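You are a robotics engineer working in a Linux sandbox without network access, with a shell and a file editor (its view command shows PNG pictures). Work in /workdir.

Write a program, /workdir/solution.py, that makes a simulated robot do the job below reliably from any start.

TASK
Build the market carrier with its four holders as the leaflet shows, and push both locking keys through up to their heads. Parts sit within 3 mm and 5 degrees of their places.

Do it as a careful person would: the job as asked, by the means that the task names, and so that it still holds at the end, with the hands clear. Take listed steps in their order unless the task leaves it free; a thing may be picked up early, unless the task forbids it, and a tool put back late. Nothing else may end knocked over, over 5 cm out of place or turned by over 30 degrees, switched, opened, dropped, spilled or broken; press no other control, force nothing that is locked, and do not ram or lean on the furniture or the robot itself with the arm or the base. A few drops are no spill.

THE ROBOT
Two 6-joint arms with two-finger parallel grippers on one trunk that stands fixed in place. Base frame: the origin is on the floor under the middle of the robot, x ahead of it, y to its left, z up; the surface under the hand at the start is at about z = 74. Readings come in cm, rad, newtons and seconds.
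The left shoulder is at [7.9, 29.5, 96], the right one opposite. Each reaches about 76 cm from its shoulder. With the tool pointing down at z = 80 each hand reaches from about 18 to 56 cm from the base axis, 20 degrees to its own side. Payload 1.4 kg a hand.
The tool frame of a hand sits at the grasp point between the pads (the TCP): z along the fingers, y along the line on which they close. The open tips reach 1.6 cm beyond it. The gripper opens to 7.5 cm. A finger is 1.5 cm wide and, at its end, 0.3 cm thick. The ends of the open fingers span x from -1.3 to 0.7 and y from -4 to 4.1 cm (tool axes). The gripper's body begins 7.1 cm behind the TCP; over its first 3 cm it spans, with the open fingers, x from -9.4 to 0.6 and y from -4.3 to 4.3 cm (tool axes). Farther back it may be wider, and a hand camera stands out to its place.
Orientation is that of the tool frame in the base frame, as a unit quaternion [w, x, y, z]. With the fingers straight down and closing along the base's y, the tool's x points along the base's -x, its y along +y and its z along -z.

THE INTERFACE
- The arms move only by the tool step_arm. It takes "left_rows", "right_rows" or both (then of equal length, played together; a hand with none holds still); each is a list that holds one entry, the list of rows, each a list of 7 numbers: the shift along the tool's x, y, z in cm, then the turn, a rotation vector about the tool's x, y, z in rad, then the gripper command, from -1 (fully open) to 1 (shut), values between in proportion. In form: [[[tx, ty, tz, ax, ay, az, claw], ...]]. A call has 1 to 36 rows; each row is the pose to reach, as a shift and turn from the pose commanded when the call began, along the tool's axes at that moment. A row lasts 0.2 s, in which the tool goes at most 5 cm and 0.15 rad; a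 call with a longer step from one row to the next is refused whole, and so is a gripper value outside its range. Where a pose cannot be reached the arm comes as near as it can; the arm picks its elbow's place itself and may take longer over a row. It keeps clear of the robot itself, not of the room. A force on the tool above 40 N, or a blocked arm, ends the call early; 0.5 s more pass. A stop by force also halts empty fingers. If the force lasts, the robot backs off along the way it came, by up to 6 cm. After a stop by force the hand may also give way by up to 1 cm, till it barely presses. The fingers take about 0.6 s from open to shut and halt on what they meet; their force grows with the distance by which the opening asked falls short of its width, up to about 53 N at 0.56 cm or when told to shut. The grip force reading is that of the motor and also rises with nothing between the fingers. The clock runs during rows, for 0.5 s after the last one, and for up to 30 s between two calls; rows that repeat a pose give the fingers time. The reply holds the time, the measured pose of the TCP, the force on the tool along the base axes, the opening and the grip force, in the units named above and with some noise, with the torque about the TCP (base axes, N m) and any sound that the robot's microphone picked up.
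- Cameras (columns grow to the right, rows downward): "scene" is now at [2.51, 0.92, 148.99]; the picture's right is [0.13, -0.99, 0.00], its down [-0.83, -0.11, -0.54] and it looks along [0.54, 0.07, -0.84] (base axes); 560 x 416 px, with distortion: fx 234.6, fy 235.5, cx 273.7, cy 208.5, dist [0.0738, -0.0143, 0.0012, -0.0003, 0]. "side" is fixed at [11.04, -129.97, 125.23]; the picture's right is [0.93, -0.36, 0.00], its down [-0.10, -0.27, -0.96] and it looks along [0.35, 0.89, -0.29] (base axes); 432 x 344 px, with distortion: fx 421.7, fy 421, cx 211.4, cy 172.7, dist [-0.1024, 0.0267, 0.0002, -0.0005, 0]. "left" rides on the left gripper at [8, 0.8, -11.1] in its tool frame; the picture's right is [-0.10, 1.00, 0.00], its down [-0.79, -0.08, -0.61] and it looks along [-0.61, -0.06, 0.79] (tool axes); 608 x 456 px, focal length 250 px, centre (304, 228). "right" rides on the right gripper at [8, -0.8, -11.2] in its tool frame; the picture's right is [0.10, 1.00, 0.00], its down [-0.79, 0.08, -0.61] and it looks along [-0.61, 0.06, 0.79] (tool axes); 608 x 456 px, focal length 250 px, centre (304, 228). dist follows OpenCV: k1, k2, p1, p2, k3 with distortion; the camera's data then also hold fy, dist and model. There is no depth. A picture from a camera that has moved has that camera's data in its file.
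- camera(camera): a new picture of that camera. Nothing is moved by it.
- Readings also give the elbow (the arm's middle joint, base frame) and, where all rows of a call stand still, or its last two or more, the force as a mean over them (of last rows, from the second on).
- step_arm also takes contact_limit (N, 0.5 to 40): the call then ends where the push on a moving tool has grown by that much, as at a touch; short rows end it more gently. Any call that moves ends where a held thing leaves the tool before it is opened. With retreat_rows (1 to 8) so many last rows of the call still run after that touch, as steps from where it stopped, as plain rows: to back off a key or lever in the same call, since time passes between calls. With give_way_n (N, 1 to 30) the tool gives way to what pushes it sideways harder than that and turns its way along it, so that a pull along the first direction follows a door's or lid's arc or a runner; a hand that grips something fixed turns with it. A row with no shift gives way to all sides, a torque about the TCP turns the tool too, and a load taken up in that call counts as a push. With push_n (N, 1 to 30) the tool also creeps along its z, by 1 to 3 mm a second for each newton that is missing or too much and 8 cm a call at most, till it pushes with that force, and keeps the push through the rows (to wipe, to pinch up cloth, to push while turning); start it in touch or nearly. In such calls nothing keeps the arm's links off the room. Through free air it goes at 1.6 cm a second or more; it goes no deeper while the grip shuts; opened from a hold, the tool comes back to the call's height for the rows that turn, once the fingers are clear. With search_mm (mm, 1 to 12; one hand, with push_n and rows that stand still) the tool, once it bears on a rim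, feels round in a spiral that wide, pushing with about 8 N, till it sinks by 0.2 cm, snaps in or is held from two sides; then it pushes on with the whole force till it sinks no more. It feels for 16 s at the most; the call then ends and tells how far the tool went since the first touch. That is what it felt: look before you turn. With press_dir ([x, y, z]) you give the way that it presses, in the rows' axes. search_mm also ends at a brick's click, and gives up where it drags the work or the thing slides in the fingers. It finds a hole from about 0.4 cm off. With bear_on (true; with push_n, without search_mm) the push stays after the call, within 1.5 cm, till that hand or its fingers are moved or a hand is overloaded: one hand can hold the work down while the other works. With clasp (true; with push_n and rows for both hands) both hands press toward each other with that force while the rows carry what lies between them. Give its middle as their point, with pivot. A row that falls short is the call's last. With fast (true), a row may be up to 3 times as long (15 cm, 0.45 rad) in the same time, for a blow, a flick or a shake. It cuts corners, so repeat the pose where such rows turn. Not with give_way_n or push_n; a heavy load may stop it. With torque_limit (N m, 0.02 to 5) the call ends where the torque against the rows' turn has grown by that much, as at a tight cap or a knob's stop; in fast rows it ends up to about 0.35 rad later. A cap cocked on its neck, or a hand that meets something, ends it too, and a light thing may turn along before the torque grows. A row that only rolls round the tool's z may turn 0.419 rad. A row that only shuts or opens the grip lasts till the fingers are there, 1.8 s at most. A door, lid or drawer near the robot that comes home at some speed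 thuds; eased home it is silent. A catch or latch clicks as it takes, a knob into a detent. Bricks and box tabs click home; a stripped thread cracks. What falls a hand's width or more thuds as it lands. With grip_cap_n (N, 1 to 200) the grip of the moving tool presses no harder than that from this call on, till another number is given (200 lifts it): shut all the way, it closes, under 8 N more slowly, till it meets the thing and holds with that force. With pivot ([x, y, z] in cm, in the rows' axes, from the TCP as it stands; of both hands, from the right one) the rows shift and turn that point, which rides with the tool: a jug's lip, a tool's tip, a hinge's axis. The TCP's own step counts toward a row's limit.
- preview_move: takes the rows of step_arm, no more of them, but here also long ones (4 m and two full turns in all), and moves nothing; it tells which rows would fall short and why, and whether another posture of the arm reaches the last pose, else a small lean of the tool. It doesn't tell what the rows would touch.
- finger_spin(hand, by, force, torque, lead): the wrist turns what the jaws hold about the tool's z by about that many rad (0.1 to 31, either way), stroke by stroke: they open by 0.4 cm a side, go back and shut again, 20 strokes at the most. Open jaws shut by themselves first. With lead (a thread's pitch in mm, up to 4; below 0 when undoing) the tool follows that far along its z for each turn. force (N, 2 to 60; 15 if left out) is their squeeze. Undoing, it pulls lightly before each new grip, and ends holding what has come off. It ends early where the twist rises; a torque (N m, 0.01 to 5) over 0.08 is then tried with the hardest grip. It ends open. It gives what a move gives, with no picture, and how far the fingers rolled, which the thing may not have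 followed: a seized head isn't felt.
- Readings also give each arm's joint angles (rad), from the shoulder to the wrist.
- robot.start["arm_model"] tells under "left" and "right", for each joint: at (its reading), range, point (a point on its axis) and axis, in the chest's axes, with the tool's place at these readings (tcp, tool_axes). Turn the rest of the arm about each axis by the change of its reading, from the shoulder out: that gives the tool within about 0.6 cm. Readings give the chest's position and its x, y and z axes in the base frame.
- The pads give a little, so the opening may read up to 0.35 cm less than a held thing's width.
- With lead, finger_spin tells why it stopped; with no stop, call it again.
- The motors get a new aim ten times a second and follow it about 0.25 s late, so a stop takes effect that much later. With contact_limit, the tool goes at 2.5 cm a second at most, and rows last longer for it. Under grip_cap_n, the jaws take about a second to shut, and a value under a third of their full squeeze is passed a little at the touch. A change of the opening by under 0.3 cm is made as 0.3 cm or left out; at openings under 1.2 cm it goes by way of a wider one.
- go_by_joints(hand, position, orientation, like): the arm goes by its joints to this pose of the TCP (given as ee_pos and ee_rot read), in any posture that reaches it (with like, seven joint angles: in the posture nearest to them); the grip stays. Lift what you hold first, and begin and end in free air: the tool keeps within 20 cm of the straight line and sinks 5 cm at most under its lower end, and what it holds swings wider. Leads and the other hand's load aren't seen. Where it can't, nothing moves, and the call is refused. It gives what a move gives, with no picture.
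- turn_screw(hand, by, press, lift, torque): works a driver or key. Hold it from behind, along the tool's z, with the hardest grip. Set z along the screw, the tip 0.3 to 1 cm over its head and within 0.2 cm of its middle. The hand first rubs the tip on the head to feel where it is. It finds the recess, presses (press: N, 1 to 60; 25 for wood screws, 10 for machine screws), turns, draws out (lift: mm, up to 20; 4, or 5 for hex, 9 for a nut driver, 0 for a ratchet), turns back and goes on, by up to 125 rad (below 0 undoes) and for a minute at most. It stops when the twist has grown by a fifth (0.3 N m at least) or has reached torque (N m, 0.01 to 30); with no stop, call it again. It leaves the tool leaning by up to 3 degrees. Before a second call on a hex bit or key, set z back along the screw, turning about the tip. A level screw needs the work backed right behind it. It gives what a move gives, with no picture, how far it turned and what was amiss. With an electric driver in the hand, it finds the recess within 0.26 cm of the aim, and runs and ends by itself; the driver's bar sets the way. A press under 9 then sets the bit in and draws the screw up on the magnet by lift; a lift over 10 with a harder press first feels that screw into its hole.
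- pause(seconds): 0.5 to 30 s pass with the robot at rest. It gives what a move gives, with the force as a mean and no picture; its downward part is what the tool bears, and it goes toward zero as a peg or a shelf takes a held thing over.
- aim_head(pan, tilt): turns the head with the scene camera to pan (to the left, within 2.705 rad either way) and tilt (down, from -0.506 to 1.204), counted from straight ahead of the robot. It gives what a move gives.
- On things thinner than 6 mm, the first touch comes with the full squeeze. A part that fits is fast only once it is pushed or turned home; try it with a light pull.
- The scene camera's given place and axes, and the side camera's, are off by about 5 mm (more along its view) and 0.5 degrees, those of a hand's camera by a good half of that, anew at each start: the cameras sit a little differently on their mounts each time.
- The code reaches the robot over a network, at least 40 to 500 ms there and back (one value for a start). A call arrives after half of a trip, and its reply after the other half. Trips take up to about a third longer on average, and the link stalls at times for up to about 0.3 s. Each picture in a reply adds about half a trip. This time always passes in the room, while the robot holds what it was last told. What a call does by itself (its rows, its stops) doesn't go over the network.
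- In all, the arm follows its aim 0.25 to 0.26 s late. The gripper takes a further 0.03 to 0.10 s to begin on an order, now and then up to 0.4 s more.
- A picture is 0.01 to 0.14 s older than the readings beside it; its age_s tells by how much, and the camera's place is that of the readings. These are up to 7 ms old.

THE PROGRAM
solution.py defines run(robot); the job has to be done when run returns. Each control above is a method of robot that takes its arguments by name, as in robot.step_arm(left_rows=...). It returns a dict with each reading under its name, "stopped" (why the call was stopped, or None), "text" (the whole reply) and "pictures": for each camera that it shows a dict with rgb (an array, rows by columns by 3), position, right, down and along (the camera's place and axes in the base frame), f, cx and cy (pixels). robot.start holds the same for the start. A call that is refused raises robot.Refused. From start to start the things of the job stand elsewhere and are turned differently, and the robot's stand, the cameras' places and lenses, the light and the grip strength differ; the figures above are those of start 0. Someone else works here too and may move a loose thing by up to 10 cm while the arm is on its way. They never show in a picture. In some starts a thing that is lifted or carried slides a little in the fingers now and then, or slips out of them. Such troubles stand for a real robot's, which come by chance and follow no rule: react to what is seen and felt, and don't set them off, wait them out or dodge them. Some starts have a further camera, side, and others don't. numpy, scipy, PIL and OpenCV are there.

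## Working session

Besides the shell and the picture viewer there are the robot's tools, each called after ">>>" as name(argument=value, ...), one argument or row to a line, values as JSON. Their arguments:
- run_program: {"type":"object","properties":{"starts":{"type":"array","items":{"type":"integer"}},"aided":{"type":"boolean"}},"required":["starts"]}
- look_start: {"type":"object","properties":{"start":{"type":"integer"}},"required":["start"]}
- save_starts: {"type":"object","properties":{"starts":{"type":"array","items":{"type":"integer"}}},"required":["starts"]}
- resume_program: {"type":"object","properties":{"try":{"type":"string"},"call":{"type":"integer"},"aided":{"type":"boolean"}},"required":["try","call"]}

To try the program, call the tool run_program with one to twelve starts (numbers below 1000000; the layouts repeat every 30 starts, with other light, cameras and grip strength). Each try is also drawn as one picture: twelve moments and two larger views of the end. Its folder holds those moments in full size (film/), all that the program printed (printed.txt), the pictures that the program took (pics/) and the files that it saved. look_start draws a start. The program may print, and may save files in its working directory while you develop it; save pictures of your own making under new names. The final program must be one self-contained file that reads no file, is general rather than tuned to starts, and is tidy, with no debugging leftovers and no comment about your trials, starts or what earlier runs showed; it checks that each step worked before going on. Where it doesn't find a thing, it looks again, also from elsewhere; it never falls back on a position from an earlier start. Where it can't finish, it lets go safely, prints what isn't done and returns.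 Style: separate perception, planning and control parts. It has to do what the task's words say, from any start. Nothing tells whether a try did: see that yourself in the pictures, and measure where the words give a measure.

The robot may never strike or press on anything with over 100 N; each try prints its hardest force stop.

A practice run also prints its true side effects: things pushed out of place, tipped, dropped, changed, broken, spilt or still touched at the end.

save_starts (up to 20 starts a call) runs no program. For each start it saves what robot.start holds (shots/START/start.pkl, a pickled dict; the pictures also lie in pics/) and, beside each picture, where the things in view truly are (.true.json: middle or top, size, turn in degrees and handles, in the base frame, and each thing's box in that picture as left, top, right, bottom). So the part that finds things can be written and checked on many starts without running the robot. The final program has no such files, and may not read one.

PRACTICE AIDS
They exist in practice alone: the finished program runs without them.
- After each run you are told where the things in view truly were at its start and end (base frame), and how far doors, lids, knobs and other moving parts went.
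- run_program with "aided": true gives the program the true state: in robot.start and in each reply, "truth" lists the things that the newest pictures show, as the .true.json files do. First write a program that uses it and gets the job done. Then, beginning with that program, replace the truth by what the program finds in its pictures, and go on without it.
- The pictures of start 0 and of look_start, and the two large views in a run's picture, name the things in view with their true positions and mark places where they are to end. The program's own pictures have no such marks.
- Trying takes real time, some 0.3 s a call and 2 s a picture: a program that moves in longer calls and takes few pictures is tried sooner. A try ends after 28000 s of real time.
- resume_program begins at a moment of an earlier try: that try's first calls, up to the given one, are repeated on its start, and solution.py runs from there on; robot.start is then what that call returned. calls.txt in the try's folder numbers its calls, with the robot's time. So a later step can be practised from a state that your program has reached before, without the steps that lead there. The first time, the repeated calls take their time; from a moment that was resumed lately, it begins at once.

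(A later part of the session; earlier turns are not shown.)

```bash
cd /workdir && ls && wc -l src/*.py && cat cat.py && cat m1.py && cat src/a_geometry.py src/b_arm.py
```

```text
cal0.py
cal2.pkl
cams6.pkl
cams6b.pkl
cat.py
chk.py
ctl0.py
d1.py
d2.py
d3.py
d4.py
dfit.py
dims.py
ed.py
exp_base.py
fake.py
fl1.py
fl2.py
gr.py
grmodel.py
kfit.py
kfit2.py
kin.py
lib.py
log.pkl
m1.py
main0.py
mkexp.sh
mont.py
off.py
pics
plot.py
room.py
rs.py
runs
shots
sol_survey.py
solution.py
src
start0
sv.py
t1.py
t2.py
t3.py
tools.py
trace.pkl
up.py
v
  107 src/a_geometry.py
  157 src/b_arm.py
   97 src/c0_shape.py
  157 src/c1_kit.py
  211 src/d0_vision.py
  202 src/d1_scene.py
  154 src/d2_finder.py
  140 src/e0_collision.py
   59 src/e1_grasps.py
   73 src/e2_planner.py
  124 src/f0_arm.py
   77 src/g0_survey.py
 1558 total
import glob,sys
def source(upto='z'):
    return '\n\n'.join(open(f).read().strip('\n')+'\n' for f in sorted(glob.glob('/workdir/src/*.py')) if f.split('/')[-1]<upto)
if __name__=='__main__':
    open('/workdir/lib.py','w').write(source())
    extra=''.join('\n\n'+open(f).read() for f in sys.argv[1:])
    open('/workdir/solution.py','w').write(source()+extra)
import pickle
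def strip(p):
    for k in ('colour','warmth','edge_distances'): p.__dict__.pop(k,None)
    return dict(p.__dict__)
def run(robot):
    x=Explorer(robot); pics=[x.find_floor()]; pics+=x.tour()
    print(len(pics),x.floor.seen,x.floor.missed)
    for h in SIDE: print(np.round(x.arms[h].friction.weights.T*1e3,1).tolist())
    pickle.dump(dict(pics=[strip(p) for p in pics],seats={h:a.nominal_seat for h,a in x.scene.arms.items()},truth=robot.start.get('truth')),open('survey.pkl','wb'))
"""Builds the market carrier from its kit with two arms and their cameras.

Lengths are in cm and angles in rad. Poses are 4 x 4 matrices in the base frame.
The sections are: geometry, the arm's model, the parts' shapes, perception, planning,
control, and the job itself.
"""
import contextlib
import functools
import itertools

import cv2
import numpy as np
from scipy.spatial import ConvexHull
from scipy.spatial.transform import Rotation

# ======================================================================================
# Geometry
# ======================================================================================

EYE = np.eye(4)
UP = np.array([0.0, 0.0, 1.0])


def pose(rot=None, pos=(0, 0, 0)):
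    out = np.eye(4)
    if rot is not None:
        out[:3, :3] = rot
    out[:3, 3] = pos
    return out


def shift(x=0.0, y=0.0, z=0.0):
    return pose(pos=(x, y, z))


def turn(axis, angle, pos=(0, 0, 0)):
    """Pose(s) at pos, turned by angle about coordinate axis 0, 1 or 2."""
    angle = np.asarray(angle, float)
    out = np.zeros(angle.shape + (4, 4))
    i, j = (axis + 1) % 3, (axis + 2) % 3
    out[..., axis, axis] = out[..., 3, 3] = 1
    out[..., i, i] = out[..., j, j] = np.cos(angle)
    out[..., j, i] = np.sin(angle)
    out[..., i, j] = -out[..., j, i]
    out[..., :3, 3] = pos
    return out


def inverse(T):
    out = np.zeros_like(T)
    out[..., :3, :3] = np.swapaxes(T[..., :3, :3], -1, -2)
    out[..., :3, 3] = -(out[..., :3, :3] @ T[..., :3, 3:])[..., 0]
    out[..., 3, 3] = 1
    return out


def apply(T, points):
    """Points (n, 3) moved by one pose or by each of a stack of poses."""
    points = np.asarray(points, float)
    if points.ndim == 1:
        return T[..., :3, :3] @ points + T[..., :3, 3]
    return points @ np.swapaxes(T[..., :3, :3], -1, -2) + T[..., None, :3, 3]


def from_vector(v):
    """Pose(s) from a shift and a rotation vector."""
    v = np.asarray(v, float)
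    out = turn(2, np.zeros(v.shape[:-1]), v[..., :3])
    out[..., :3, :3] = Rotation.from_rotvec(v[..., 3:]).as_matrix()
    return out


def to_vector(T):
    return np.concatenate([T[..., :3, 3], Rotation.from_matrix(T[..., :3, :3]).as_rotvec()], -1)


def separation(A, B):
    """Distance and angle between two poses."""
    v = to_vector(inverse(A) @ B)
    return np.linalg.norm(v[:3]), np.linalg.norm(v[3:])


def blend(A, B, t):
    return A @ from_vector(np.multiply.outer(t, to_vector(inverse(A) @ B)))


def adjoint(T):
    """Maps a small motion given in the axes of T to the outer frame."""
    out = np.zeros((6, 6))
    out[:3, :3] = out[3:, 3:] = T[:3, :3]
    out[:3, 3:] = np.cross(T[:3, 3], T[:3, :3], axisb=0, axisc=0)
    return out


def unit(v):
    v = np.asarray(v, float)
    return v / (np.linalg.norm(v, axis=-1, keepdims=True) + 1e-12)


def heading(T):
    return np.arctan2(T[1, 0], T[0, 0])


def wrap(angle, period=2 * np.pi):
    return (angle + period / 2) % period - period / 2


# ======================================================================================
# The arm's model
# ======================================================================================

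SIDE = {"left": 1, "right": -1}
OTHER = {"left": "right", "right": "left"}
Q_LOW = np.array([-2.583, -1.536, 0.40, -1.536, 0.035, -2.059])
Q_HIGH = np.array([3.019, 2.059, 3.054, 1.536, 3.107, 2.059])
FULL_GAP = 7.5
TOOL_DOWN = pose(np.diag([-1.0, 1.0, -1.0]))


def link_poses(side, q):
    """Nominal poses of upper arm, forearm, wrist and tool for joint angles (..., 6)."""
    q = np.asarray(q, float)
    upper = turn(2, -side * q[..., 0], (6, 30 * side, 96)) @ turn(1, q[..., 1], (2, 0, 0))
    fore = upper @ turn(1, q[..., 2], (0, 0, 26.4))
    wrist = fore @ turn(1, q[..., 3], (-6, 0, 24.5))
    tool = (wrist @ turn(0, -side * (q[..., 4] - np.pi / 2), (0, 0, 7.4))
            @ turn(2, -side * q[..., 5]) @ shift(4.4, 0, 16.65))
    return upper, fore, wrist, tool


def joint_angles(side, T):
    """Nominal joint angles for tool poses (..., 4, 4); NaN where out of reach."""
    w = apply(T, (-4.4, 0, -16.65)) - (6, 30 * side, 96)
    azimuth = np.arctan2(w[..., 1], w[..., 0])
    local = turn(2, -azimuth) @ T
    pitch = (np.arctan2(local[..., 0, 2], local[..., 2, 2]) + 0.5) % (2 * np.pi) - 0.5
    swing = np.arcsin(np.clip(-local[..., 1, 2], -1, 1))
    out = np.hypot(w[..., 0], w[..., 1]) - 2 - 7.4 * np.sin(pitch)
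    up = w[..., 2] - 7.4 * np.cos(pitch)
    a, b, crank = 26.4, np.hypot(24.5, 6), np.arctan2(6, 24.5)
    cosine = (out ** 2 + up ** 2 - a * a - b * b) / (2 * a * b)
    bend = np.arccos(np.where(np.abs(cosine) <= 1, cosine, np.nan))
    shoulder = np.arctan2(out, up) - np.arctan2(b * np.sin(bend), a + b * np.cos(bend))
    rest = turn(0, -swing) @ turn(1, -pitch) @ local
    roll = np.arctan2(rest[..., 1, 0], rest[..., 0, 0])
    return np.stack([-side * azimuth, shoulder, bend + crank, pitch - shoulder - bend - crank,
                     np.pi / 2 - side * swing, -side * roll], -1)


def limit_margin(q):
    """How far the joints are from their nearest end; negative where out of reach."""
    return np.nan_to_num(np.minimum(q - Q_LOW, Q_HIGH - q).min(-1), nan=-1.0)


LEVERS = np.array([55.0, 55.0, 45.0, 28.0, 22.0, 14.0])


def travel(a, b):
    """About how far (cm) the hand's outermost points go between two postures."""
    return np.linalg.norm((np.asarray(b) - a) * LEVERS, axis=-1)


def gravity_torques(q):
    """Approximate torques (N m) that the arm's weight puts on its joints."""
    pitch = q[..., 1] + q[..., 2] + q[..., 3]
    swing = q[..., 4] - np.pi / 2
    wrist = (0.95 + 0.45 * np.cos(swing)) * np.sin(pitch)
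    elbow = wrist + 4.6 * np.sin(q[..., 1] + q[..., 2] - 0.27)
    shoulder = elbow + 8.0 * np.sin(q[..., 1])
    zero = np.zeros_like(pitch)
    return np.stack([zero, shoulder, elbow, wrist, 0.45 * np.sin(swing) * np.cos(pitch), zero], -1)


class ArmModel:
    """Where an arm truly is for given motor angles.

    The errors are the place of its foot, the joints' zeros, their sag under load, their
    play, the camera's seat on the hand, and a small rest that drifts with the posture.
    Perception estimates them as the work goes on.
    """

    FOOT, ZERO, SAG, PLAY, SEAT, DRIFT = (slice(i, i + 6) for i in range(0, 36, 6))
    SPREAD = np.r_[0.7, 0.7, 0.5, 0.012, 0.016, 0.003,
                   0.015, 0.015, 0.015, 0.03, 0.035, 0.06,
                   1e-6, 0.002, 0.002, 0.012, 0.015, 1e-6,
                   [0.001] * 6,
                   0.25, 0.25, 0.25, 0.004, 0.004, 0.004,
                   0.0014, 0.0012, 0.0014, 0.0016, 0.0016, 0.0018]

    def __init__(self, hand, camera_seat):
        self.side = SIDE[hand]
        self.nominal_seat = camera_seat
        self.base = shift(6, 30 * self.side, 90)
        self.errors = np.zeros(36)
        self.errors[self.PLAY] = (-0.002, -0.001, 0, 0, 0, 0)

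    def foot(self):
        return self.base @ from_vector(self.errors[self.FOOT]) @ inverse(self.base)

    def bend(self, q):
        return self.errors[self.ZERO] + self.errors[self.DRIFT] + self.errors[self.SAG] * gravity_torques(q)

    def seat(self):
        """The camera's pose in the tool frame."""
        return self.nominal_seat @ from_vector(self.errors[self.SEAT])

    def links(self, q, drive=0.0):
        """True link poses; drive is the side, -1 to 1, on which each joint's play is taken up."""
        foot = self.foot()
        return [foot @ T for T in link_poses(self.side, q + self.bend(q) + self.errors[self.PLAY] * drive)]

    def tool(self, q, drive=0.0):
        return self.links(q, drive)[3]

    def solve(self, T, drive=0.0):
        """Motor angles that put the tool truly at T."""
        q = joint_angles(self.side, inverse(self.foot()) @ T)
        return q - self.bend(q - self.bend(q)) - self.errors[self.PLAY] * drive

    def twists(self, q):
        """The tool's motion in the base frame (rows) for each joint's (columns)."""
        return to_vector(self.tool(q + 1e-5 * np.eye(6)) @ inverse(self.tool(q))).T * 1e5

    def sensitivity(self, q, drive):
        """The tool's motion in the base frame (rows) for each of the errors (columns)."""
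        joints = self.twists(q)
        return np.hstack([adjoint(self.base), joints, joints * gravity_torques(q), joints * drive,
                          np.zeros((6, 6)), joints])


# A finger's outline: at each z of the tool, the x of its back edge and its thickness.
FINGER_OUTLINE = np.array([(1.42, -0.9, 0.36), (1.0, -1.1, 0.42), (0.5, -1.35, 0.5),
                           (-0.1, -1.7, 0.66), (-0.9, -2.2, 0.9), (-1.9, -2.8, 1.3),
                           (-3.1, -3.8, 1.8), (-4.5, -5.6, 2.3), (-6.1, -8.9, 2.6)])


def finger_spheres():
    """Spheres (x, y, z, radius) that fill the +y finger, with its pad at y = 0."""
    out = []
    for z, back, thick in FINGER_OUTLINE:
        radius = thick / 2
        first, last = 0.65 - radius, back + radius - 0.1
        for x in np.linspace(first, last, int((first - last) / max(1.3 * radius, 0.4)) + 2):
            out.append((x, radius, z, radius))
    return np.array(out)


FINGER = finger_spheres()
PALM = np.array([(x, y, -8.3, 1.7) for x in (-0.9, -3.2, -5.6, -7.9) for y in (-3.2, -1.1, 1.1, 3.2)]
                + [(-4.4, 0, z, 3.3) for z in (-11.5, -14, -16.5)]
                + [(-7.3, y, -10.6, 1.7) for y in (-1.5, 1.5)]
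                + [(x, 0, -12.0, 1.0) for x in (0, 1.6, 3.2, 4.8, 6.4)]
                + [(8.9, 0, -12.2, 2.4)])
LIMB_SPHERES = [np.array([(0, 0, z, 4.6) for z in (12, 17, 22)] + [(0, 0, 26.4, 5.6)]),
                np.array([(-6, 0, z, 3.7) for z in (2, 6, 10, 14, 18, 21)] + [(-6, 0, 24.5, 4.8)]),
                np.array([(0, 0, 7.4, 3.7), (-6.5, 0, 7.4, 4.2), (-4, 0, 3, 4.0)])]


def hand_spheres(gap):
    """Spheres of the hand in the tool frame, the fingers first."""
    finger = FINGER + (0, gap / 2, 0, 0)
    return np.vstack([finger, finger * (1, -1, 1, 1), PALM])
```

```bash
cd /workdir && cat src/c0_shape.py src/c1_kit.py
```

```text
# ======================================================================================
# The parts' shapes
# ======================================================================================

def both(half, middle=0.0):
    return middle - half, middle + half


def cuboid(x, y, z):
    return np.array(list(itertools.product(x, y, z)), float)


def frustum(low_half, low, high_half, high):
    return np.vstack([cuboid(both(low_half[0]), both(low_half[1]), [low]),
                      cuboid(both(high_half[0]), both(high_half[1]), [high])])


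def carved(bounds, holes):
    """Cuboids that together make up a cuboid less the holes; all are given by their bounds."""
    pieces = [np.array(bounds, float)]
    for hole in np.array(holes, float):
        whole, pieces = pieces, []
        for piece in whole:
            if np.any(piece[:, 0] >= hole[:, 1]) or np.any(piece[:, 1] <= hole[:, 0]):
                pieces.append(piece)
                continue
            for axis, end in itertools.product((2, 1, 0), (0, 1)):
                if piece[axis, 0] < hole[axis, end] < piece[axis, 1]:
                    pieces.append(piece.copy())
                    pieces[-1][axis, 1 - end] = piece[axis, end] = hole[axis, end]
    return [cuboid(*piece) for piece in pieces]


def faces(corners):
    """Planes (normal, offset) of the corners' convex hull, with the normals pointing out."""
    planes = ConvexHull(corners).equations
    same = np.abs(planes[:, None] - planes).max(2) < 1e-4
    return planes[same.argmax(1) == np.arange(len(planes))]


class Solid:
    """A body made of convex pieces, each given by its corners."""

    def __init__(self, pieces):
        self.pieces = pieces
        planes = [faces(corners) for corners in pieces]
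        most = max(len(p) for p in planes)
        self.planes = np.array([np.resize(p, (most, 4)) for p in planes], np.float32)
        self.bounds = np.array([(corners.min(0), corners.max(0)) for corners in pieces])
        self.corners = np.vstack(pieces)
        self.low, self.high = self.corners.min(0), self.corners.max(0)
        self.middle = (self.low + self.high) / 2
        self.radius = np.linalg.norm(self.high - self.middle)

    def heights(self, points):
        return np.moveaxis(self.planes[..., :3] @ points.T.astype(np.float32), -1, 0) + self.planes[..., 3]

    def distance(self, points):
        """About how far the points lie outside; negative inside."""
        beyond = np.maximum(self.bounds[:, 0] - points[:, None], points[:, None] - self.bounds[:, 1])
        from_bounds = np.linalg.norm(np.maximum(beyond, 0), axis=2) + np.minimum(beyond.max(2), 0)
        return np.maximum(self.heights(points).max(2), from_bounds).min(1)

    def entry(self, eye, points, margin=-0.01):
        """The share of each way from the eye to a point at which it enters the grown body, or inf."""
        rays = points - eye
        along = np.clip(rays @ (self.middle - eye) / (rays * rays).sum(1), 0, 1)
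        near = np.linalg.norm(eye + along[:, None] * rays - self.middle, axis=1) < self.radius + 2 * abs(margin)
        out = np.full(len(points), np.inf)
        if near.any():
            first, last = self.heights(eye[None]) - margin, self.heights(points[near]) - margin
            rise = last - first
            crossing = -first / np.where(rise == 0, 1e-9, rise)
            enter = np.maximum(np.where(rise < 0, crossing, 0).max(2), 0)
            leave = np.minimum(np.where(rise >= 0, crossing, 1).min(2), 1)
            out[near] = np.where(enter < leave, enter, np.inf).min(1)
        return out

    def creases(self, step):
        """Points along the body's edges, and the edges' directions there."""
        points, directions = [], []
        for corners in self.pieces:
            planes = faces(corners)
            on = np.abs(corners @ planes[:, :3].T + planes[:, 3]) < 1e-3
            for i, j in itertools.combinations(range(len(corners)), 2):
                length = np.linalg.norm(corners[j] - corners[i])
                if (on[i] & on[j]).sum() >= 2 and length > 0.25:
                    count = int(length / step) + 1
                    t = 0.5 + (np.arange(count) + 0.5 - count / 2) / count * (length - 0.15) / length
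                    points.append(corners[i] + t[:, None] * (corners[j] - corners[i]))
                    directions.append(np.tile((corners[j] - corners[i]) / length, (count, 1)))
        points, directions = np.vstack(points), np.vstack(directions)
        across = unit(np.cross(directions, (0.31, 0.53, 0.79)))
        filled = np.mean([self.distance(points + 0.02 * (np.cos(a) * across + np.sin(a) * np.cross(directions, across))) < 0
                          for a in np.arange(36) * np.pi / 18], 0)
        keep = (np.abs(filled - 0.5) > 0.06) & (filled < 0.92)
        return points[keep], directions[keep]
def span(x0, x1, y0, y1, z0, z1):
    """A box as (pose, half sizes) from its bounds."""
    low, high = np.array([x0, y0, z0], float), np.array([x1, y1, z1], float)
    return pose(pos=(low + high) / 2), (high - low) / 2


def box_around(corners):
    return span(*np.c_[corners.min(0), corners.max(0)].ravel())


def box_solid(boxes):
    return Solid([apply(T, cuboid(*map(both, half))) for T, half in boxes])


def spread_out(points, count):
    """Indices of so many of the points, each as far as can be from those before it."""
    distances = np.linalg.norm(points - points.mean(0), axis=1)
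    chosen = [distances.argmin()]
    distances = np.full(len(points), np.inf)
    for _ in range(min(count, len(points)) - 1):
        distances = np.minimum(distances, np.linalg.norm(points - points[chosen[-1]], axis=1))
        chosen.append(distances.argmax())
    return np.array(chosen)


HALF_TURN = turn(2, np.pi)
ON_SIDE, ON_HEAD, ON_END = turn(0, np.pi / 2), turn(0, np.pi), turn(1, -np.pi / 2)


class Shape(Solid):
    """A kind of part: its edges to see it by, and its bulk to keep clear of.

    A part stands on z = 0 of its own frame. Falls are the other ways in which it can lie.
    """

    def __init__(self, pieces, falls=(), boxes=None, twins=(EYE, HALF_TURN)):
        super().__init__(pieces)
        self.twins = twins
        self.boxes = boxes or [box_around(self.corners)]
        self.edges, self.directions = self.creases(min(0.45, self.radius / 14))
        picks = np.random.default_rng(0).uniform(self.low, self.high, (3000, 3))
        depths = self.distance(picks)
        inner = picks[depths < 0.5 * depths.min()]
        self.inner = inner[spread_out(inner, 30)]
        outline = self.edges[spread_out(self.edges, int(8 * self.radius) + 20)]
        self.spheres = np.c_[outline, np.full(len(outline), 0.15)]
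        self.rests = [self.laid(T) for T in (EYE, *falls)]

    def laid(self, T):
        """The pose T, lifted so that the part touches z = 0."""
        return shift(z=-apply(T, self.corners)[:, 2].min()) @ T

    def at_rest(self, T, level):
        """The pose nearest to T in which the part rests on a surface at this height."""
        rest = max((r @ twin for r in self.rests for twin in self.twins), key=lambda r: r[2, :3] @ T[2, :3])
        out = turn(2, heading(T @ inverse(rest)), (0, 0, level)) @ rest
        out[:2, 3] += (apply(T, self.middle) - apply(out, self.middle))[:2]
        return out


CORNERS = list(itertools.product((-1, 1), (-1, 1)))
FLOOR_TOP, SEAT_U, SEAT_V, MORTISE_U, GROOVE_V = 1.8, 5.6, 5.0, 11.8, 9.4
RACK_SLOT_STEP, RACK_CARD = 4.2, (-14.8, 6.3, 1.4)


def floor_pieces():
    grooves = [(both(10.675), both(0.425, k * GROOVE_V), (1.0, 3)) for k in (-1, 0, 1)]
    sockets = [(both(1.535, i * SEAT_U), both(1.535, j * SEAT_V), (0.75, 3)) for i, j in CORNERS]
    mortises = [(both(0.735, i * MORTISE_U), both(1.53), (0.5, 3)) for i in (-1, 1)]
    return carved((both(13.7), both(10.8), (0, FLOOR_TOP)), grooves + sockets + mortises)


def rack_pieces():
    slots = [(both(10.78), both(0.475, k * RACK_SLOT_STEP), (1.0, 3)) for k in range(4)]
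    mortises = [(both(1.58, x), both(0.78, -5.6), (1.2, 3)) for x in (-4.0, 6.1)]
    card = (both(0.16, RACK_CARD[0]), both(3.15, RACK_CARD[1]), (RACK_CARD[2], 3))
    return carved(((-16.5, 12.1), (-7.8, 14.6), (0, 2.4)), slots + mortises + [card])


def holder_half(z):
    """Outer half length and half width of a holder at this height."""
    return np.array([3.53 + 0.081 * z, 3.09 + 0.061 * z])


def holder_pieces():
    """Four tapering walls, each with a notch in its top and bottom edge."""
    wall, top, pieces = 0.71, 15.8, []
    for axis, inset, notches in [(1, 0.0, [(1.7, 1.2, 2.95, 0.0), (2.66, 14.5, 4.19, top)]),
                                 (0, wall, [(0.9, 1.5, 2.2, 0.0), (1.65, 14.7, 2.98, top)])]:
        def end(z):
            return holder_half(z)[1 - axis] - inset, z

        outlines = [[(k * end(z)[0], z) for k in (-1, 1) for _, z, _, _ in notches]]
        outlines += [[(k * s, z) for s, z in [(s0, z0), end(z0), end(z1), (s1, z1)]]
                     for k in (-1, 1) for s0, z0, s1, z1 in notches]
        for side, outline in itertools.product((-1, 1), outlines):
            corners = np.array([(side * (holder_half(z)[axis] - d), s, z) for s, z in outline for d in (0, wall)])
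            pieces.append(corners[:, [axis, 1 - axis, 2]])
    return pieces


def upright_pieces():
    tenon = carved((both(0.7), both(1.0), (19.0, 22.38)), [(both(1), both(0.44), both(0.45, 21.1))])
    return [cuboid(both(0.7), both(1.5), (0, 1.22)), cuboid(both(0.7), both(2.3), (1.22, 19.0)),
            *tenon, frustum((0.7, 1.0), 22.38, (0.5, 0.8), 22.7)]


def key_pieces():
    return [cuboid((-1.95, 0), both(0.8), (0, 1.8)), cuboid((0, 2.45), both(0.4), (0, 0.8)),
            np.vstack([cuboid([2.45], both(0.4), (0, 0.8)), cuboid([2.85], both(0.25), both(0.25, 0.4))])]


def bar_pieces():
    holes = [(both(0.755, i * MORTISE_U), both(1.05), (-1, 3)) for i in (-1, 1)]
    return carved((both(14.3), both(1.7), (0, 1.6)), holes + [(both(3.05), both(0.137), (0.6, 3))])


FLOOR = Shape(floor_pieces())
RACK = Shape(rack_pieces(), twins=(EYE,))
BLOCK = Shape([cuboid(both(1.5), both(1.5), (0, 1.0)), cuboid(both(2.65), both(2.2), (1.0, 2.84)),
               frustum((2.65, 2.2), 2.84, (2.4, 1.95), 3.2)], [ON_HEAD, ON_SIDE, ON_END])
LONG = Shape(carved((both(10.6), both(0.375), (0, 4.8)), [(both(0.45), both(1), (2.8, 6))]), [ON_SIDE, ON_HEAD])
CROSS = Shape(carved((both(10.7), both(0.37), (0, 4.0)),
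                     [(both(0.45, k * GROOVE_V), both(1), (-1, 2.0)) for k in (-1, 0, 1)]), [ON_SIDE, ON_HEAD])
HOLDER = Shape(holder_pieces(), [turn(0, np.pi / 2 - 0.061), turn(1, np.pi / 2 - 0.081), ON_HEAD],
               [span(-a, a, -b, b, z - 3.95, z) for z in (3.95, 7.9, 11.85, 15.8) for a, b in [holder_half(z)]])
UPRIGHT = Shape(upright_pieces(), [ON_END, ON_SIDE],
                [span(-0.7, 0.7, -2.3, 2.3, 0, 19.0), span(-0.7, 0.7, -1.0, 1.0, 19.0, 22.7)])
BAR = Shape(bar_pieces(), [ON_HEAD, ON_SIDE])
KEY = Shape(key_pieces(), [ON_SIDE, inverse(ON_SIDE), ON_HEAD, ON_END],
            [span(-1.95, 0, -0.8, 0.8, 0, 1.8), span(0, 2.85, -0.4, 0.4, 0, 0.8)], twins=(EYE,))
CARD = Shape([cuboid(both(3.0), both(0.1), (0, 5.0))], [ON_SIDE])

TABLE_HALF = np.array([35.0, 55.0])
TABLE = Shape([cuboid(*map(both, TABLE_HALF), (-0.3, 0))])
LEAFLET = Shape([np.vstack([cuboid((x, x + 0.15), both(21.2), [z]) for x, z in ((0, 0.35), (15.1, 26.55))])],
                boxes=[(turn(1, 0.523, (7.9, 0, 13.3)), np.array([1.0, 22.0, 16.0])), span(5, 19, -22, 22, 0, 9)])

# What stands in the rack at the start, and where.
RACK_LOAD = [(CROSS, shift(0, 0, 1.0)), *[(LONG, shift(0, k * RACK_SLOT_STEP, 1.0)) for k in (1, 2, 3)],
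             (CARD, turn(2, -np.pi / 2, RACK_CARD))]
FULL_RACK = Shape(RACK.pieces + [apply(T, c) for shape, T in RACK_LOAD[:4] for c in shape.pieces], twins=(EYE,))

# The robot's own bulk.
TRUNK = [span(-16, 16.2, -42.5, 42.5, 79, 85.7), span(0, 12.5, 24, 36, 85, 101),
         span(0, 12.5, -36, -24, 85, 101), span(-5, 4, -4.5, 4.5, 85, 160)]
LIMB_BOXES = [[span(-5, 5, -5, 5, 0, 31.5)], [span(-10.5, -1.5, -4.6, 4.6, -3, 29)],
              [span(-10.5, 4, -4, 4, -3, 11.5)],
              [span(-9.6, 1, -6.5, 6.5, -11, -4), span(-4, 1, -5.3, 5.3, -4, 1.7),
               span(-7.6, -1.2, -3.2, 3.2, -17, -11), span(-1.2, 11.2, -2.2, 2.2, -14.4, -10)]]
TRUNK_SOLID = box_solid(TRUNK[:3])
LIMB_SOLIDS = [box_solid(boxes) for boxes in LIMB_BOXES[:3]]
PALM_SOLID = box_solid([span(-9.6, 0.8, -5.2, 5.2, -11, -6.4), LIMB_BOXES[3][2]])
CAMERA_SOLID = box_solid(LIMB_BOXES[3][3:])
FINGER_SOLIDS = {side: Solid([np.vstack([cuboid((back - 0.1, 0.65), (0, side * thick), [z + 0.2 * (z > 1.2) - 0.6 * (z < -6)])
                                         for z, back, thick in FINGER_OUTLINE[[i, j]]])
                              for i, j in ((0, 3), (3, 5), (5, 7), (7, 8))]) for side in (-1, 1)}
```

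```bash
cd /workdir && cat src/d0_vision.py src/d1_scene.py
```

```text
# ======================================================================================
# Perception: pictures and the fit of a shape's edges to them
# ======================================================================================

class Picture:
    """One picture, its lens, and how both arms stood: {hand: (angles, drive, gap)}."""

    BINS = 8

    def __init__(self, camera, data, postures):
        self.camera, self.postures = camera, postures
        self.rgb = np.asarray(data["rgb"])
        self.size = self.rgb.shape[1::-1]
        self.focal = float(data["f"]), float(data.get("fy", data["f"]))
        self.centre = float(data["cx"]) - 0.5, float(data["cy"]) - 0.5
        self.lens = [float(k) for k in data.get("dist", [0] * 5)]
        left, _, right = np.linalg.svd(np.c_[data["right"], data["down"], data["along"]])
        self.pose = self.given = pose(left @ right, data["position"])

    def project(self, points):
        """Pixels of points in the camera's frame."""
        scale = 1 / np.maximum(points[..., 2], 0.5)
        x, y = points[..., 0] * scale, points[..., 1] * scale
        if any(self.lens):
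            k1, k2, p1, p2, _ = self.lens
            r2 = np.minimum(x * x + y * y, 3.0)
            gain = 1 + k1 * r2 + k2 * r2 * r2 + 2 * p1 * y + 2 * p2 * x
            x, y = x * gain + p2 * r2, y * gain + p1 * r2
        return np.stack([x * self.focal[0] + self.centre[0], y * self.focal[1] + self.centre[1]], -1)

    def rays(self, pixels):
        """Points at depth 1 that show at these pixels."""
        matrix = np.array([[self.focal[0], 0, self.centre[0]], [0, self.focal[1], self.centre[1]], [0, 0, 1]])
        flat = cv2.undistortPoints(np.asarray(pixels, float).reshape(-1, 1, 2), matrix, np.array(self.lens))[:, 0]
        return np.c_[flat, np.ones(len(flat))]

    def within(self, pixels, border=4):
        x, y = pixels[..., 0], pixels[..., 1]
        return (x >= border) & (y >= border) & (x < self.size[0] - border) & (y < self.size[1] - border)

    def cells(self, pixels):
        """Rows and columns nearest to the pixels."""
        return tuple(np.clip((pixels[..., k] + 0.5).astype(np.int32), 0, self.size[k] - 1) for k in (1, 0))

    def colour(self):
        return self.rgb.astype(np.float32)

    def warmth(self):
        """Above about 0.1 on wood, and below about 0.04 on the table; glare counts as wood."""
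        soft = cv2.GaussianBlur(self.colour, (0, 0), 1.0)
        warmth = (soft[..., 0] - soft[..., 2]) / (soft[..., 0] + soft[..., 2] + 10)
        return np.where(soft[..., 0] > 200, np.maximum(warmth, 0.1), warmth)

    def edge_distances(self):
        """For each direction of an edge's normal, every pixel's distance from such an edge."""
        level = np.log(cv2.GaussianBlur(self.colour, (0, 0), 0.9) + 14)
        gx, gy = (cv2.Sobel(level, cv2.CV_32F, *axes, scale=0.125) for axes in ((1, 0), (0, 1)))
        xx, xy, yy = (gx * gx).sum(2), (gx * gy).sum(2), (gy * gy).sum(2)
        strength, angle = np.sqrt(xx + yy), 0.5 * np.arctan2(2 * xy, xx - yy)
        columns, rows = np.meshgrid(*map(np.arange, self.size))
        ridge = strength > 0.055
        for way in (-1, 1):
            ridge &= strength >= cv2.remap(strength, np.float32(columns + way * np.cos(angle)),
                                           np.float32(rows + way * np.sin(angle)), cv2.INTER_LINEAR)
        maps = [cv2.distanceTransform(np.uint8(~ridge | (np.abs(wrap(angle - k * np.pi / self.BINS, np.pi)) > 0.36)),
                                      cv2.DIST_L2, 3) for k in range(self.BINS)]
        return np.uint8(np.minimum(np.array(maps) * 8, 255))

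    def nearness(self, pixels, tangents, blur):
        """From 0 to 1: how near each pixel is to an edge that runs along its tangent."""
        bins = np.round(np.arctan2(tangents[..., 0], -tangents[..., 1]) * self.BINS / np.pi).astype(int) % self.BINS
        table = np.exp(-0.5 * (np.arange(256) / 8 / blur) ** 2)
        return table[self.edge_distances[(bins, *self.cells(pixels))]]

    def edge_offsets(self, pixels, normals, reach):
        """How far along its normal from each pixel an edge lies, and how clear (0 to 1) that is."""
        steps = np.arange(-reach - 1.5, reach + 1.6, 0.5)
        line = pixels[:, None] + steps[:, None] * normals[:, None]
        tangents = normals[:, None, ::-1] * (1, -1)
        profile = np.mean([cv2.remap(self.colour, np.float32(line + side * tangents), None, cv2.INTER_CUBIC,
                                     borderMode=cv2.BORDER_REPLICATE) for side in (-1.5, -0.5, 0.5, 1.5)], 0)
        slope = np.linalg.norm(profile[:, 2:] - profile[:, :-2], axis=2)
        contrast = (slope / (profile[:, 1:-1].mean(2) + 15))[:, 1:-1]
        before, here, after, steps = slope[:, :-2], slope[:, 1:-1], slope[:, 2:], steps[2:-2]
        merit = ((here > before) & (here >= after)) * np.minimum(contrast, 0.25) * np.exp(-1.4 * (steps / reach) ** 2)
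        best = np.arange(len(pixels)), merit.argmax(1)
        bend = np.minimum(before[best] - 2 * here[best] + after[best], -1e-6)
        offsets = steps[best[1]] + np.clip(0.25 * (before[best] - after[best]) / bend, -0.5, 0.5)
        return offsets, (merit[best] > 0) * np.clip((contrast[best] - 0.045) / 0.08, 0, 1)


def hidden(eye, points, screens):
    """Which points the screens, each (solid, pose, margin), hide from the eye."""
    out = np.zeros(len(points), bool)
    for solid, T, margin in screens:
        if out.all():
            break
        back = inverse(T)
        out[~out] = np.isfinite(solid.entry(apply(back, eye), apply(back, points[~out]), margin))
    return out


class Sight:
    """The edge points of a shape at pose T that a picture from a camera at pose C should show."""

    SPACING = 5.0

    def __init__(self, picture, C, shape, T, screens):
        self.picture, self.relative = picture, inverse(C) @ T
        self.points, self.directions = shape.edges, shape.directions
        pixels, tangents = self.traced(EYE)
        deep = apply(self.relative, self.points)[:, 2]
        chosen = np.flatnonzero(picture.within(pixels) & (deep > 3)
                                & (np.linalg.norm(tangents, axis=1) > 0.25 * picture.focal[0] / np.maximum(deep, 3)))
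        if len(chosen):
            chosen = chosen[~hidden(C[:3, 3], apply(T, self.points[chosen]), screens + [(shape, T, -0.01)])]
        lean = np.round(np.arctan2(tangents[chosen, 1], tangents[chosen, 0]) * 4 / np.pi) % 4
        cells = np.floor(pixels[chosen] / self.SPACING) @ (4, 4000) + lean
        chosen = chosen[np.unique(cells, return_index=True)[1]]
        self.points, self.directions = self.points[chosen], self.directions[chosen]
        self.inner = shape.inner[~hidden(C[:3, 3], apply(T, shape.inner), screens)] if len(chosen) else shape.inner[:0]

    def __len__(self):
        return len(self.points)

    def traced(self, motion, every=1):
        """Pixels and their tangents after one motion of the shape, or each of many."""
        T = self.relative @ motion
        points = self.points[::every]
        pixels = self.picture.project(apply(T, points))
        return pixels, (self.picture.project(apply(T, points + 0.1 * self.directions[::every])) - pixels) * 10

    def flow(self, motion):
        """How the pixels (n, 2, 6) move with a small further motion of the shape."""
        nudged = self.picture.project(apply(self.relative @ motion @ from_vector(1e-4 * np.eye(7, 6)), self.points))
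        return np.moveaxis(nudged[:6] - nudged[6], 0, -1) * 1e4

    def likeness(self, motions, blur, every):
        pixels, tangents = self.traced(motions, every)
        return ((self.picture.nearness(pixels, tangents, blur) - 0.3) * self.picture.within(pixels)).sum(1)

    def measure(self, motion, reach):
        """Rows, offsets and weights of the equations that tie a further motion to the picture's edges."""
        pixels, tangents = self.traced(motion)
        normals = unit(tangents[:, ::-1] * (1, -1))
        offsets, weights = self.picture.edge_offsets(pixels, normals, reach)
        return np.einsum("ni,nij->nj", normals, self.flow(motion)), offsets, weights * self.picture.within(pixels)

    def bare(self, motion):
        """For the points inside the shape: whether the picture shows the table there instead."""
        points = apply(self.relative @ motion, self.inner)
        pixels = self.picture.project(points[points[:, 2] > 3])
        return self.picture.warmth[self.picture.cells(pixels[self.picture.within(pixels)])] < 0.04


class Fit:
    """The motion of a shape, likely under the covariance, that best lays its edges on those in the sights."""

    PIXEL_NOISE = 0.8

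    def __init__(self, sights, covariance, rng):
        self.sights, self.prior = sights, np.linalg.inv(covariance)
        self.count = sum(map(len, sights))
        fits = [self.refined(start) for start in self.starts(np.linalg.cholesky(covariance), rng)]
        _, self.motion, self.information, self.hits = max(fits, key=lambda fit: fit[0])
        self.surprise = self.motion @ self.prior @ self.motion
        self.share = self.hits / self.count
        bare = np.concatenate([s.bare(from_vector(self.motion)) for s in sights])
        self.bare = bare.sum() / (len(bare) + 2)

    def starts(self, root, rng):
        """A few motions worth refining, from a random search that narrows down."""
        flow = np.vstack([s.flow(EYE).reshape(-1, 6) for s in self.sights]) @ root
        _, spreads, modes = np.linalg.svd(flow / np.sqrt(self.count), full_matrices=False)
        if spreads[0] < 0.9:
            return [np.zeros(6)]
        every, basis, free = self.count // 90 + 1, modes @ root.T, spreads > 0.4

        def best(draws, blur, count):
            merit = sum(s.likeness(from_vector(draws @ basis), blur, every) for s in self.sights)
            ranked = draws[np.argsort((draws ** 2).sum(1) * 0.4 - merit)[:300]]
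            kept = []
            while len(ranked) and len(kept) < count:
                kept.append(ranked[0])
                ranked = ranked[np.linalg.norm((ranked - ranked[0]) * spreads, axis=1) > 1.3 * blur]
            return np.array(kept)

        count = int(np.clip(8 * np.prod(np.maximum(1, 0.9 * spreads)), 60, 9000))
        draws = np.vstack([np.zeros(6), 1.25 * free * rng.normal(size=(count, 6))])
        draws = best(draws, 3.5 if count > 2000 else 2.2, 3 + count // 600)
        for step, blur in ((2.5, 2.2), (1.3, 1.5), (0.7, 1.2))[0 if count > 500 else 1:]:
            moves = free * np.minimum(0.6, step / (spreads + 1e-9)) * rng.normal(size=(len(draws), 50, 6))
            draws = best(np.vstack([draws, (draws[:, None] + moves).reshape(-1, 6)]), blur, max(2, len(draws) // 2))
        return draws[:3] @ basis

    def refined(self, motion):
        for reach in (3.0, 2.0, 1.5):
            T = from_vector(motion)
            rows, offsets, clear = map(np.concatenate, zip(*[s.measure(T, reach) for s in self.sights]))
            step = np.zeros(6)
            for width in (0.45 * reach, 0.35 * reach, 0.3 * reach):
                misses = offsets - rows @ step
                weighted = rows.T * clear / (1 + (misses / width) ** 2) / self.PIXEL_NOISE ** 2
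                information = weighted @ rows
                step = np.linalg.solve(information + self.prior, weighted @ offsets - self.prior @ motion)
            motion = to_vector(T @ from_vector(step))
        hits = clear @ np.exp(-0.5 * ((offsets - rows @ step) / 0.7) ** 2)
        return hits - 0.4 * motion @ self.prior @ motion, motion, information, hits
# ======================================================================================
# Perception: one estimate of arms, cameras and parts together
# ======================================================================================

TABLE_TOP = 74.0


def lying(slide, spin):
    """Spreads of a thing that lies flat on something and is this uncertain in place and heading."""
    return np.array([slide, slide, 0.015, 0.002, 0.002, spin])


IN_RACK = np.array([0.1, 0.08, 0.02, 0.03, 0.03, 0.006])


class Thing:
    """A part. It rides on its parent: a hand, another thing, or None for the table."""

    def __init__(self, name, shape, slot):
        self.name, self.shape, self.slot = name, shape, slot
        self.parent = self.local = None
        self.seen = self.missed = 0

    @property
    def known(self):
        return self.local is not None


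class Scene:
    """A Kalman filter over the errors of both arms, the head camera and every part's pose."""

    SLOTS = {"left": slice(0, 36), "right": slice(36, 72), "scene": slice(72, 78)}
    SPREAD = np.r_[ArmModel.SPREAD, ArmModel.SPREAD, 0.5, 0.5, 0.9, [0.009] * 3, np.zeros(6 * 20)]

    def __init__(self, seats, postures):
        self.arms = {hand: ArmModel(hand, seats[hand]) for hand in SIDE}
        self.head = np.zeros(6)
        self.postures = dict(postures)
        self.things = []
        self.rng = np.random.default_rng(1)
        self.covariance = np.diag(self.SPREAD ** 2)

    # ---- where things are, and how that depends on the errors

    def tool(self, hand, postures=None):
        return self.arms[hand].tool(*(postures or self.postures)[hand][:2])

    def pose(self, item, postures=None):
        """The pose of a thing, of a hand, or of the base frame (None)."""
        if item is None:
            return EYE
        if item in SIDE:
            return self.tool(item, postures)
        return self.pose(item.parent, postures) @ item.local

    def sensitivity(self, item, postures=None):
        """The motion, in the base frame, of a thing or hand for each of the errors."""
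        out = np.zeros((6, len(self.covariance)))
        if item in SIDE:
            out[:, self.SLOTS[item]] = self.arms[item].sensitivity(*(postures or self.postures)[item][:2])
        elif item is not None:
            out = self.sensitivity(item.parent, postures)
            out[:, item.slot] = adjoint(self.pose(item, postures))
        return out

    def camera(self, picture):
        if picture.camera in SIDE:
            return self.tool(picture.camera, picture.postures) @ self.arms[picture.camera].seat()
        return picture.given @ from_vector(self.head)

    def camera_sensitivity(self, picture):
        slot, in_hand = self.SLOTS[picture.camera], picture.camera in SIDE
        out = self.sensitivity(picture.camera if in_hand else None, picture.postures)
        out[:, slot][:, ArmModel.SEAT if in_hand else slice(6)] = adjoint(self.camera(picture))
        return out

    def doubt(self, item, other, T):
        """Spreads of one item's pose against another's, at the pose T and along its axes."""
        rows = adjoint(inverse(T)) @ (self.sensitivity(item) - self.sensitivity(other))
        return np.sqrt(np.diag(rows @ self.covariance @ rows.T))

    def known(self, shape=None):
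        return [t for t in self.things if t.known and shape in (None, t.shape)]

    def robot_screens(self, picture):
        """The robot's own parts that can stand before a camera."""
        out = [(TRUNK_SOLID, EYE, 0.3)]
        for hand, (q, drive, gap) in picture.postures.items():
            *limbs, tool = self.arms[hand].links(q, drive)
            own = hand == picture.camera
            out += [(solid, T, 0.0) for solid, T in zip(LIMB_SOLIDS, limbs)]
            out += [(FINGER_SOLIDS[side], tool @ shift(y=side * gap / 2), 0.13 if own else 0.3) for side in (-1, 1)]
            out += [(PALM_SOLID, tool, 0.0)] + ([] if own else [(CAMERA_SOLID, tool, 0.0)])
        return out

    def screens(self, picture):
        """For each known thing, and for the robot under None: what it may hide."""
        out = {thing: [(thing.shape, self.pose(thing, picture.postures), -0.01)] for thing in self.known()}
        return {None: self.robot_screens(picture), **out}

    # ---- changes

    def add(self, name, shape):
        first = 78 + 6 * len(self.things)
        self.things.append(Thing(name, shape, slice(first, first + 6)))
        return self.things[-1]

    def put(self, thing, parent, T, spreads, axes=None):
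        """Start afresh on a thing: it rides on the parent, at the pose T in the base frame."""
        thing.parent, thing.local = parent, inverse(self.pose(parent)) @ T
        thing.seen = thing.missed = 0
        self.covariance[thing.slot] = self.covariance[:, thing.slot] = 0
        self.loosen(thing, spreads, axes)

    def loosen(self, thing, spreads, axes=None):
        """Allow for a motion of the thing with these spreads, about its origin and the base's axes unless others are given."""
        T = self.pose(thing)
        rows = adjoint(inverse(T) @ (shift(*T[:3, 3]) if axes is None else axes)) * spreads
        self.covariance[thing.slot, thing.slot] += rows @ rows.T

    def moved(self, postures):
        """The arms now stand so; their drift is forgotten as far as they have gone."""
        for hand, (q, _, _) in postures.items():
            before = self.postures[hand][0]
            kept = np.exp(-np.abs(q - before) / 0.1 - travel(q, before) / 40)
            drift = np.arange(len(self.covariance))[self.SLOTS[hand]][ArmModel.DRIFT]
            self.arms[hand].errors[ArmModel.DRIFT] *= kept
            self.covariance[drift] *= kept[:, None]
            self.covariance[:, drift] *= kept
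            self.covariance[drift, drift] += (1 - kept ** 2) * ArmModel.SPREAD[ArmModel.DRIFT] ** 2
        self.postures = dict(postures)

    def correct(self, change):
        for hand, arm in self.arms.items():
            arm.errors += change[self.SLOTS[hand]]
        self.head += change[self.SLOTS["scene"]]
        for thing in self.known():
            thing.local = thing.local @ from_vector(change[thing.slot])

    # ---- pictures

    def sight(self, picture, thing, screens):
        others = [s for owner, group in screens.items() if owner is not thing for s in group]
        return Sight(picture, self.camera(picture), thing.shape, self.pose(thing, picture.postures), others)

    def observe(self, picture, things=None):
        """Learn from a picture. Returns the fits of the things that it showed."""
        screens = self.screens(picture)
        sights = {thing: self.sight(picture, thing, screens) for thing in things or self.known()}
        fits = {}
        for thing in sorted(sights, key=lambda t: -len(sights[t])):
            sight = sights[thing]
            if len(sight) < 12:
                break
            fit = self.match(sight, thing)
            if fit and self.shifted(sight, fit) > 5:
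                screens = self.screens(picture)
                sights = {t: self.sight(picture, t, screens) for t in sights}
                fit = self.match(sights[thing], thing) if len(sights[thing]) >= 12 else None
            if fit:
                fits[thing] = fit
                thing.seen, thing.missed = thing.seen + 1, 0
            elif len(sight) >= 25:
                thing.missed += 1
        picture.pose = self.camera(picture)
        return fits

    def review(self, pictures):
        """Learn everything anew from these pictures, starting from the present estimate."""
        now = self.postures
        self.covariance = np.diag(self.SPREAD ** 2)
        for thing in self.known():
            self.loosen(thing, IN_RACK if thing.parent else lying(0.3, 0.3 / thing.shape.radius))
        for picture in pictures:
            self.moved(picture.postures)
            self.observe(picture)
        self.moved(now)

    @staticmethod
    def shifted(sight, fit):
        """How many pixels the fit moved the edges."""
        return np.linalg.norm(sight.traced(from_vector(fit.motion))[0] - sight.traced(EYE)[0], axis=1).mean()

    def match(self, sight, thing):
        """Fit one thing to a picture and, if it is there, update the estimate; a long step moves the mean only."""
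        picture = sight.picture
        T = self.pose(thing, picture.postures)
        sight.relative = inverse(self.camera(picture)) @ T
        rows = adjoint(inverse(T)) @ (self.sensitivity(thing, picture.postures) - self.camera_sensitivity(picture))
        middle = adjoint(shift(*sight.points.mean(0)))
        blur = np.linalg.norm(apply(sight.relative, sight.points.mean(0))) / picture.focal[0]
        noise = middle * np.r_[[0.01 + 0.12 * blur] * 3, [0.0008 + 0.12 * blur / thing.shape.radius] * 3]
        expected = rows @ self.covariance @ rows.T + noise @ noise.T
        fit = Fit([sight], expected, self.rng)
        if fit.share < 0.42 + 2 / len(sight) or fit.bare > 0.25 or fit.surprise > 45:
            return None
        gain = self.covariance @ rows.T @ fit.prior
        self.correct(gain @ fit.motion)
        if self.shifted(sight, fit) <= 5:
            self.covariance -= gain @ (expected - np.linalg.inv(fit.prior + fit.information)) @ gain.T
            self.covariance = (self.covariance + self.covariance.T) / 2
        return fit
```

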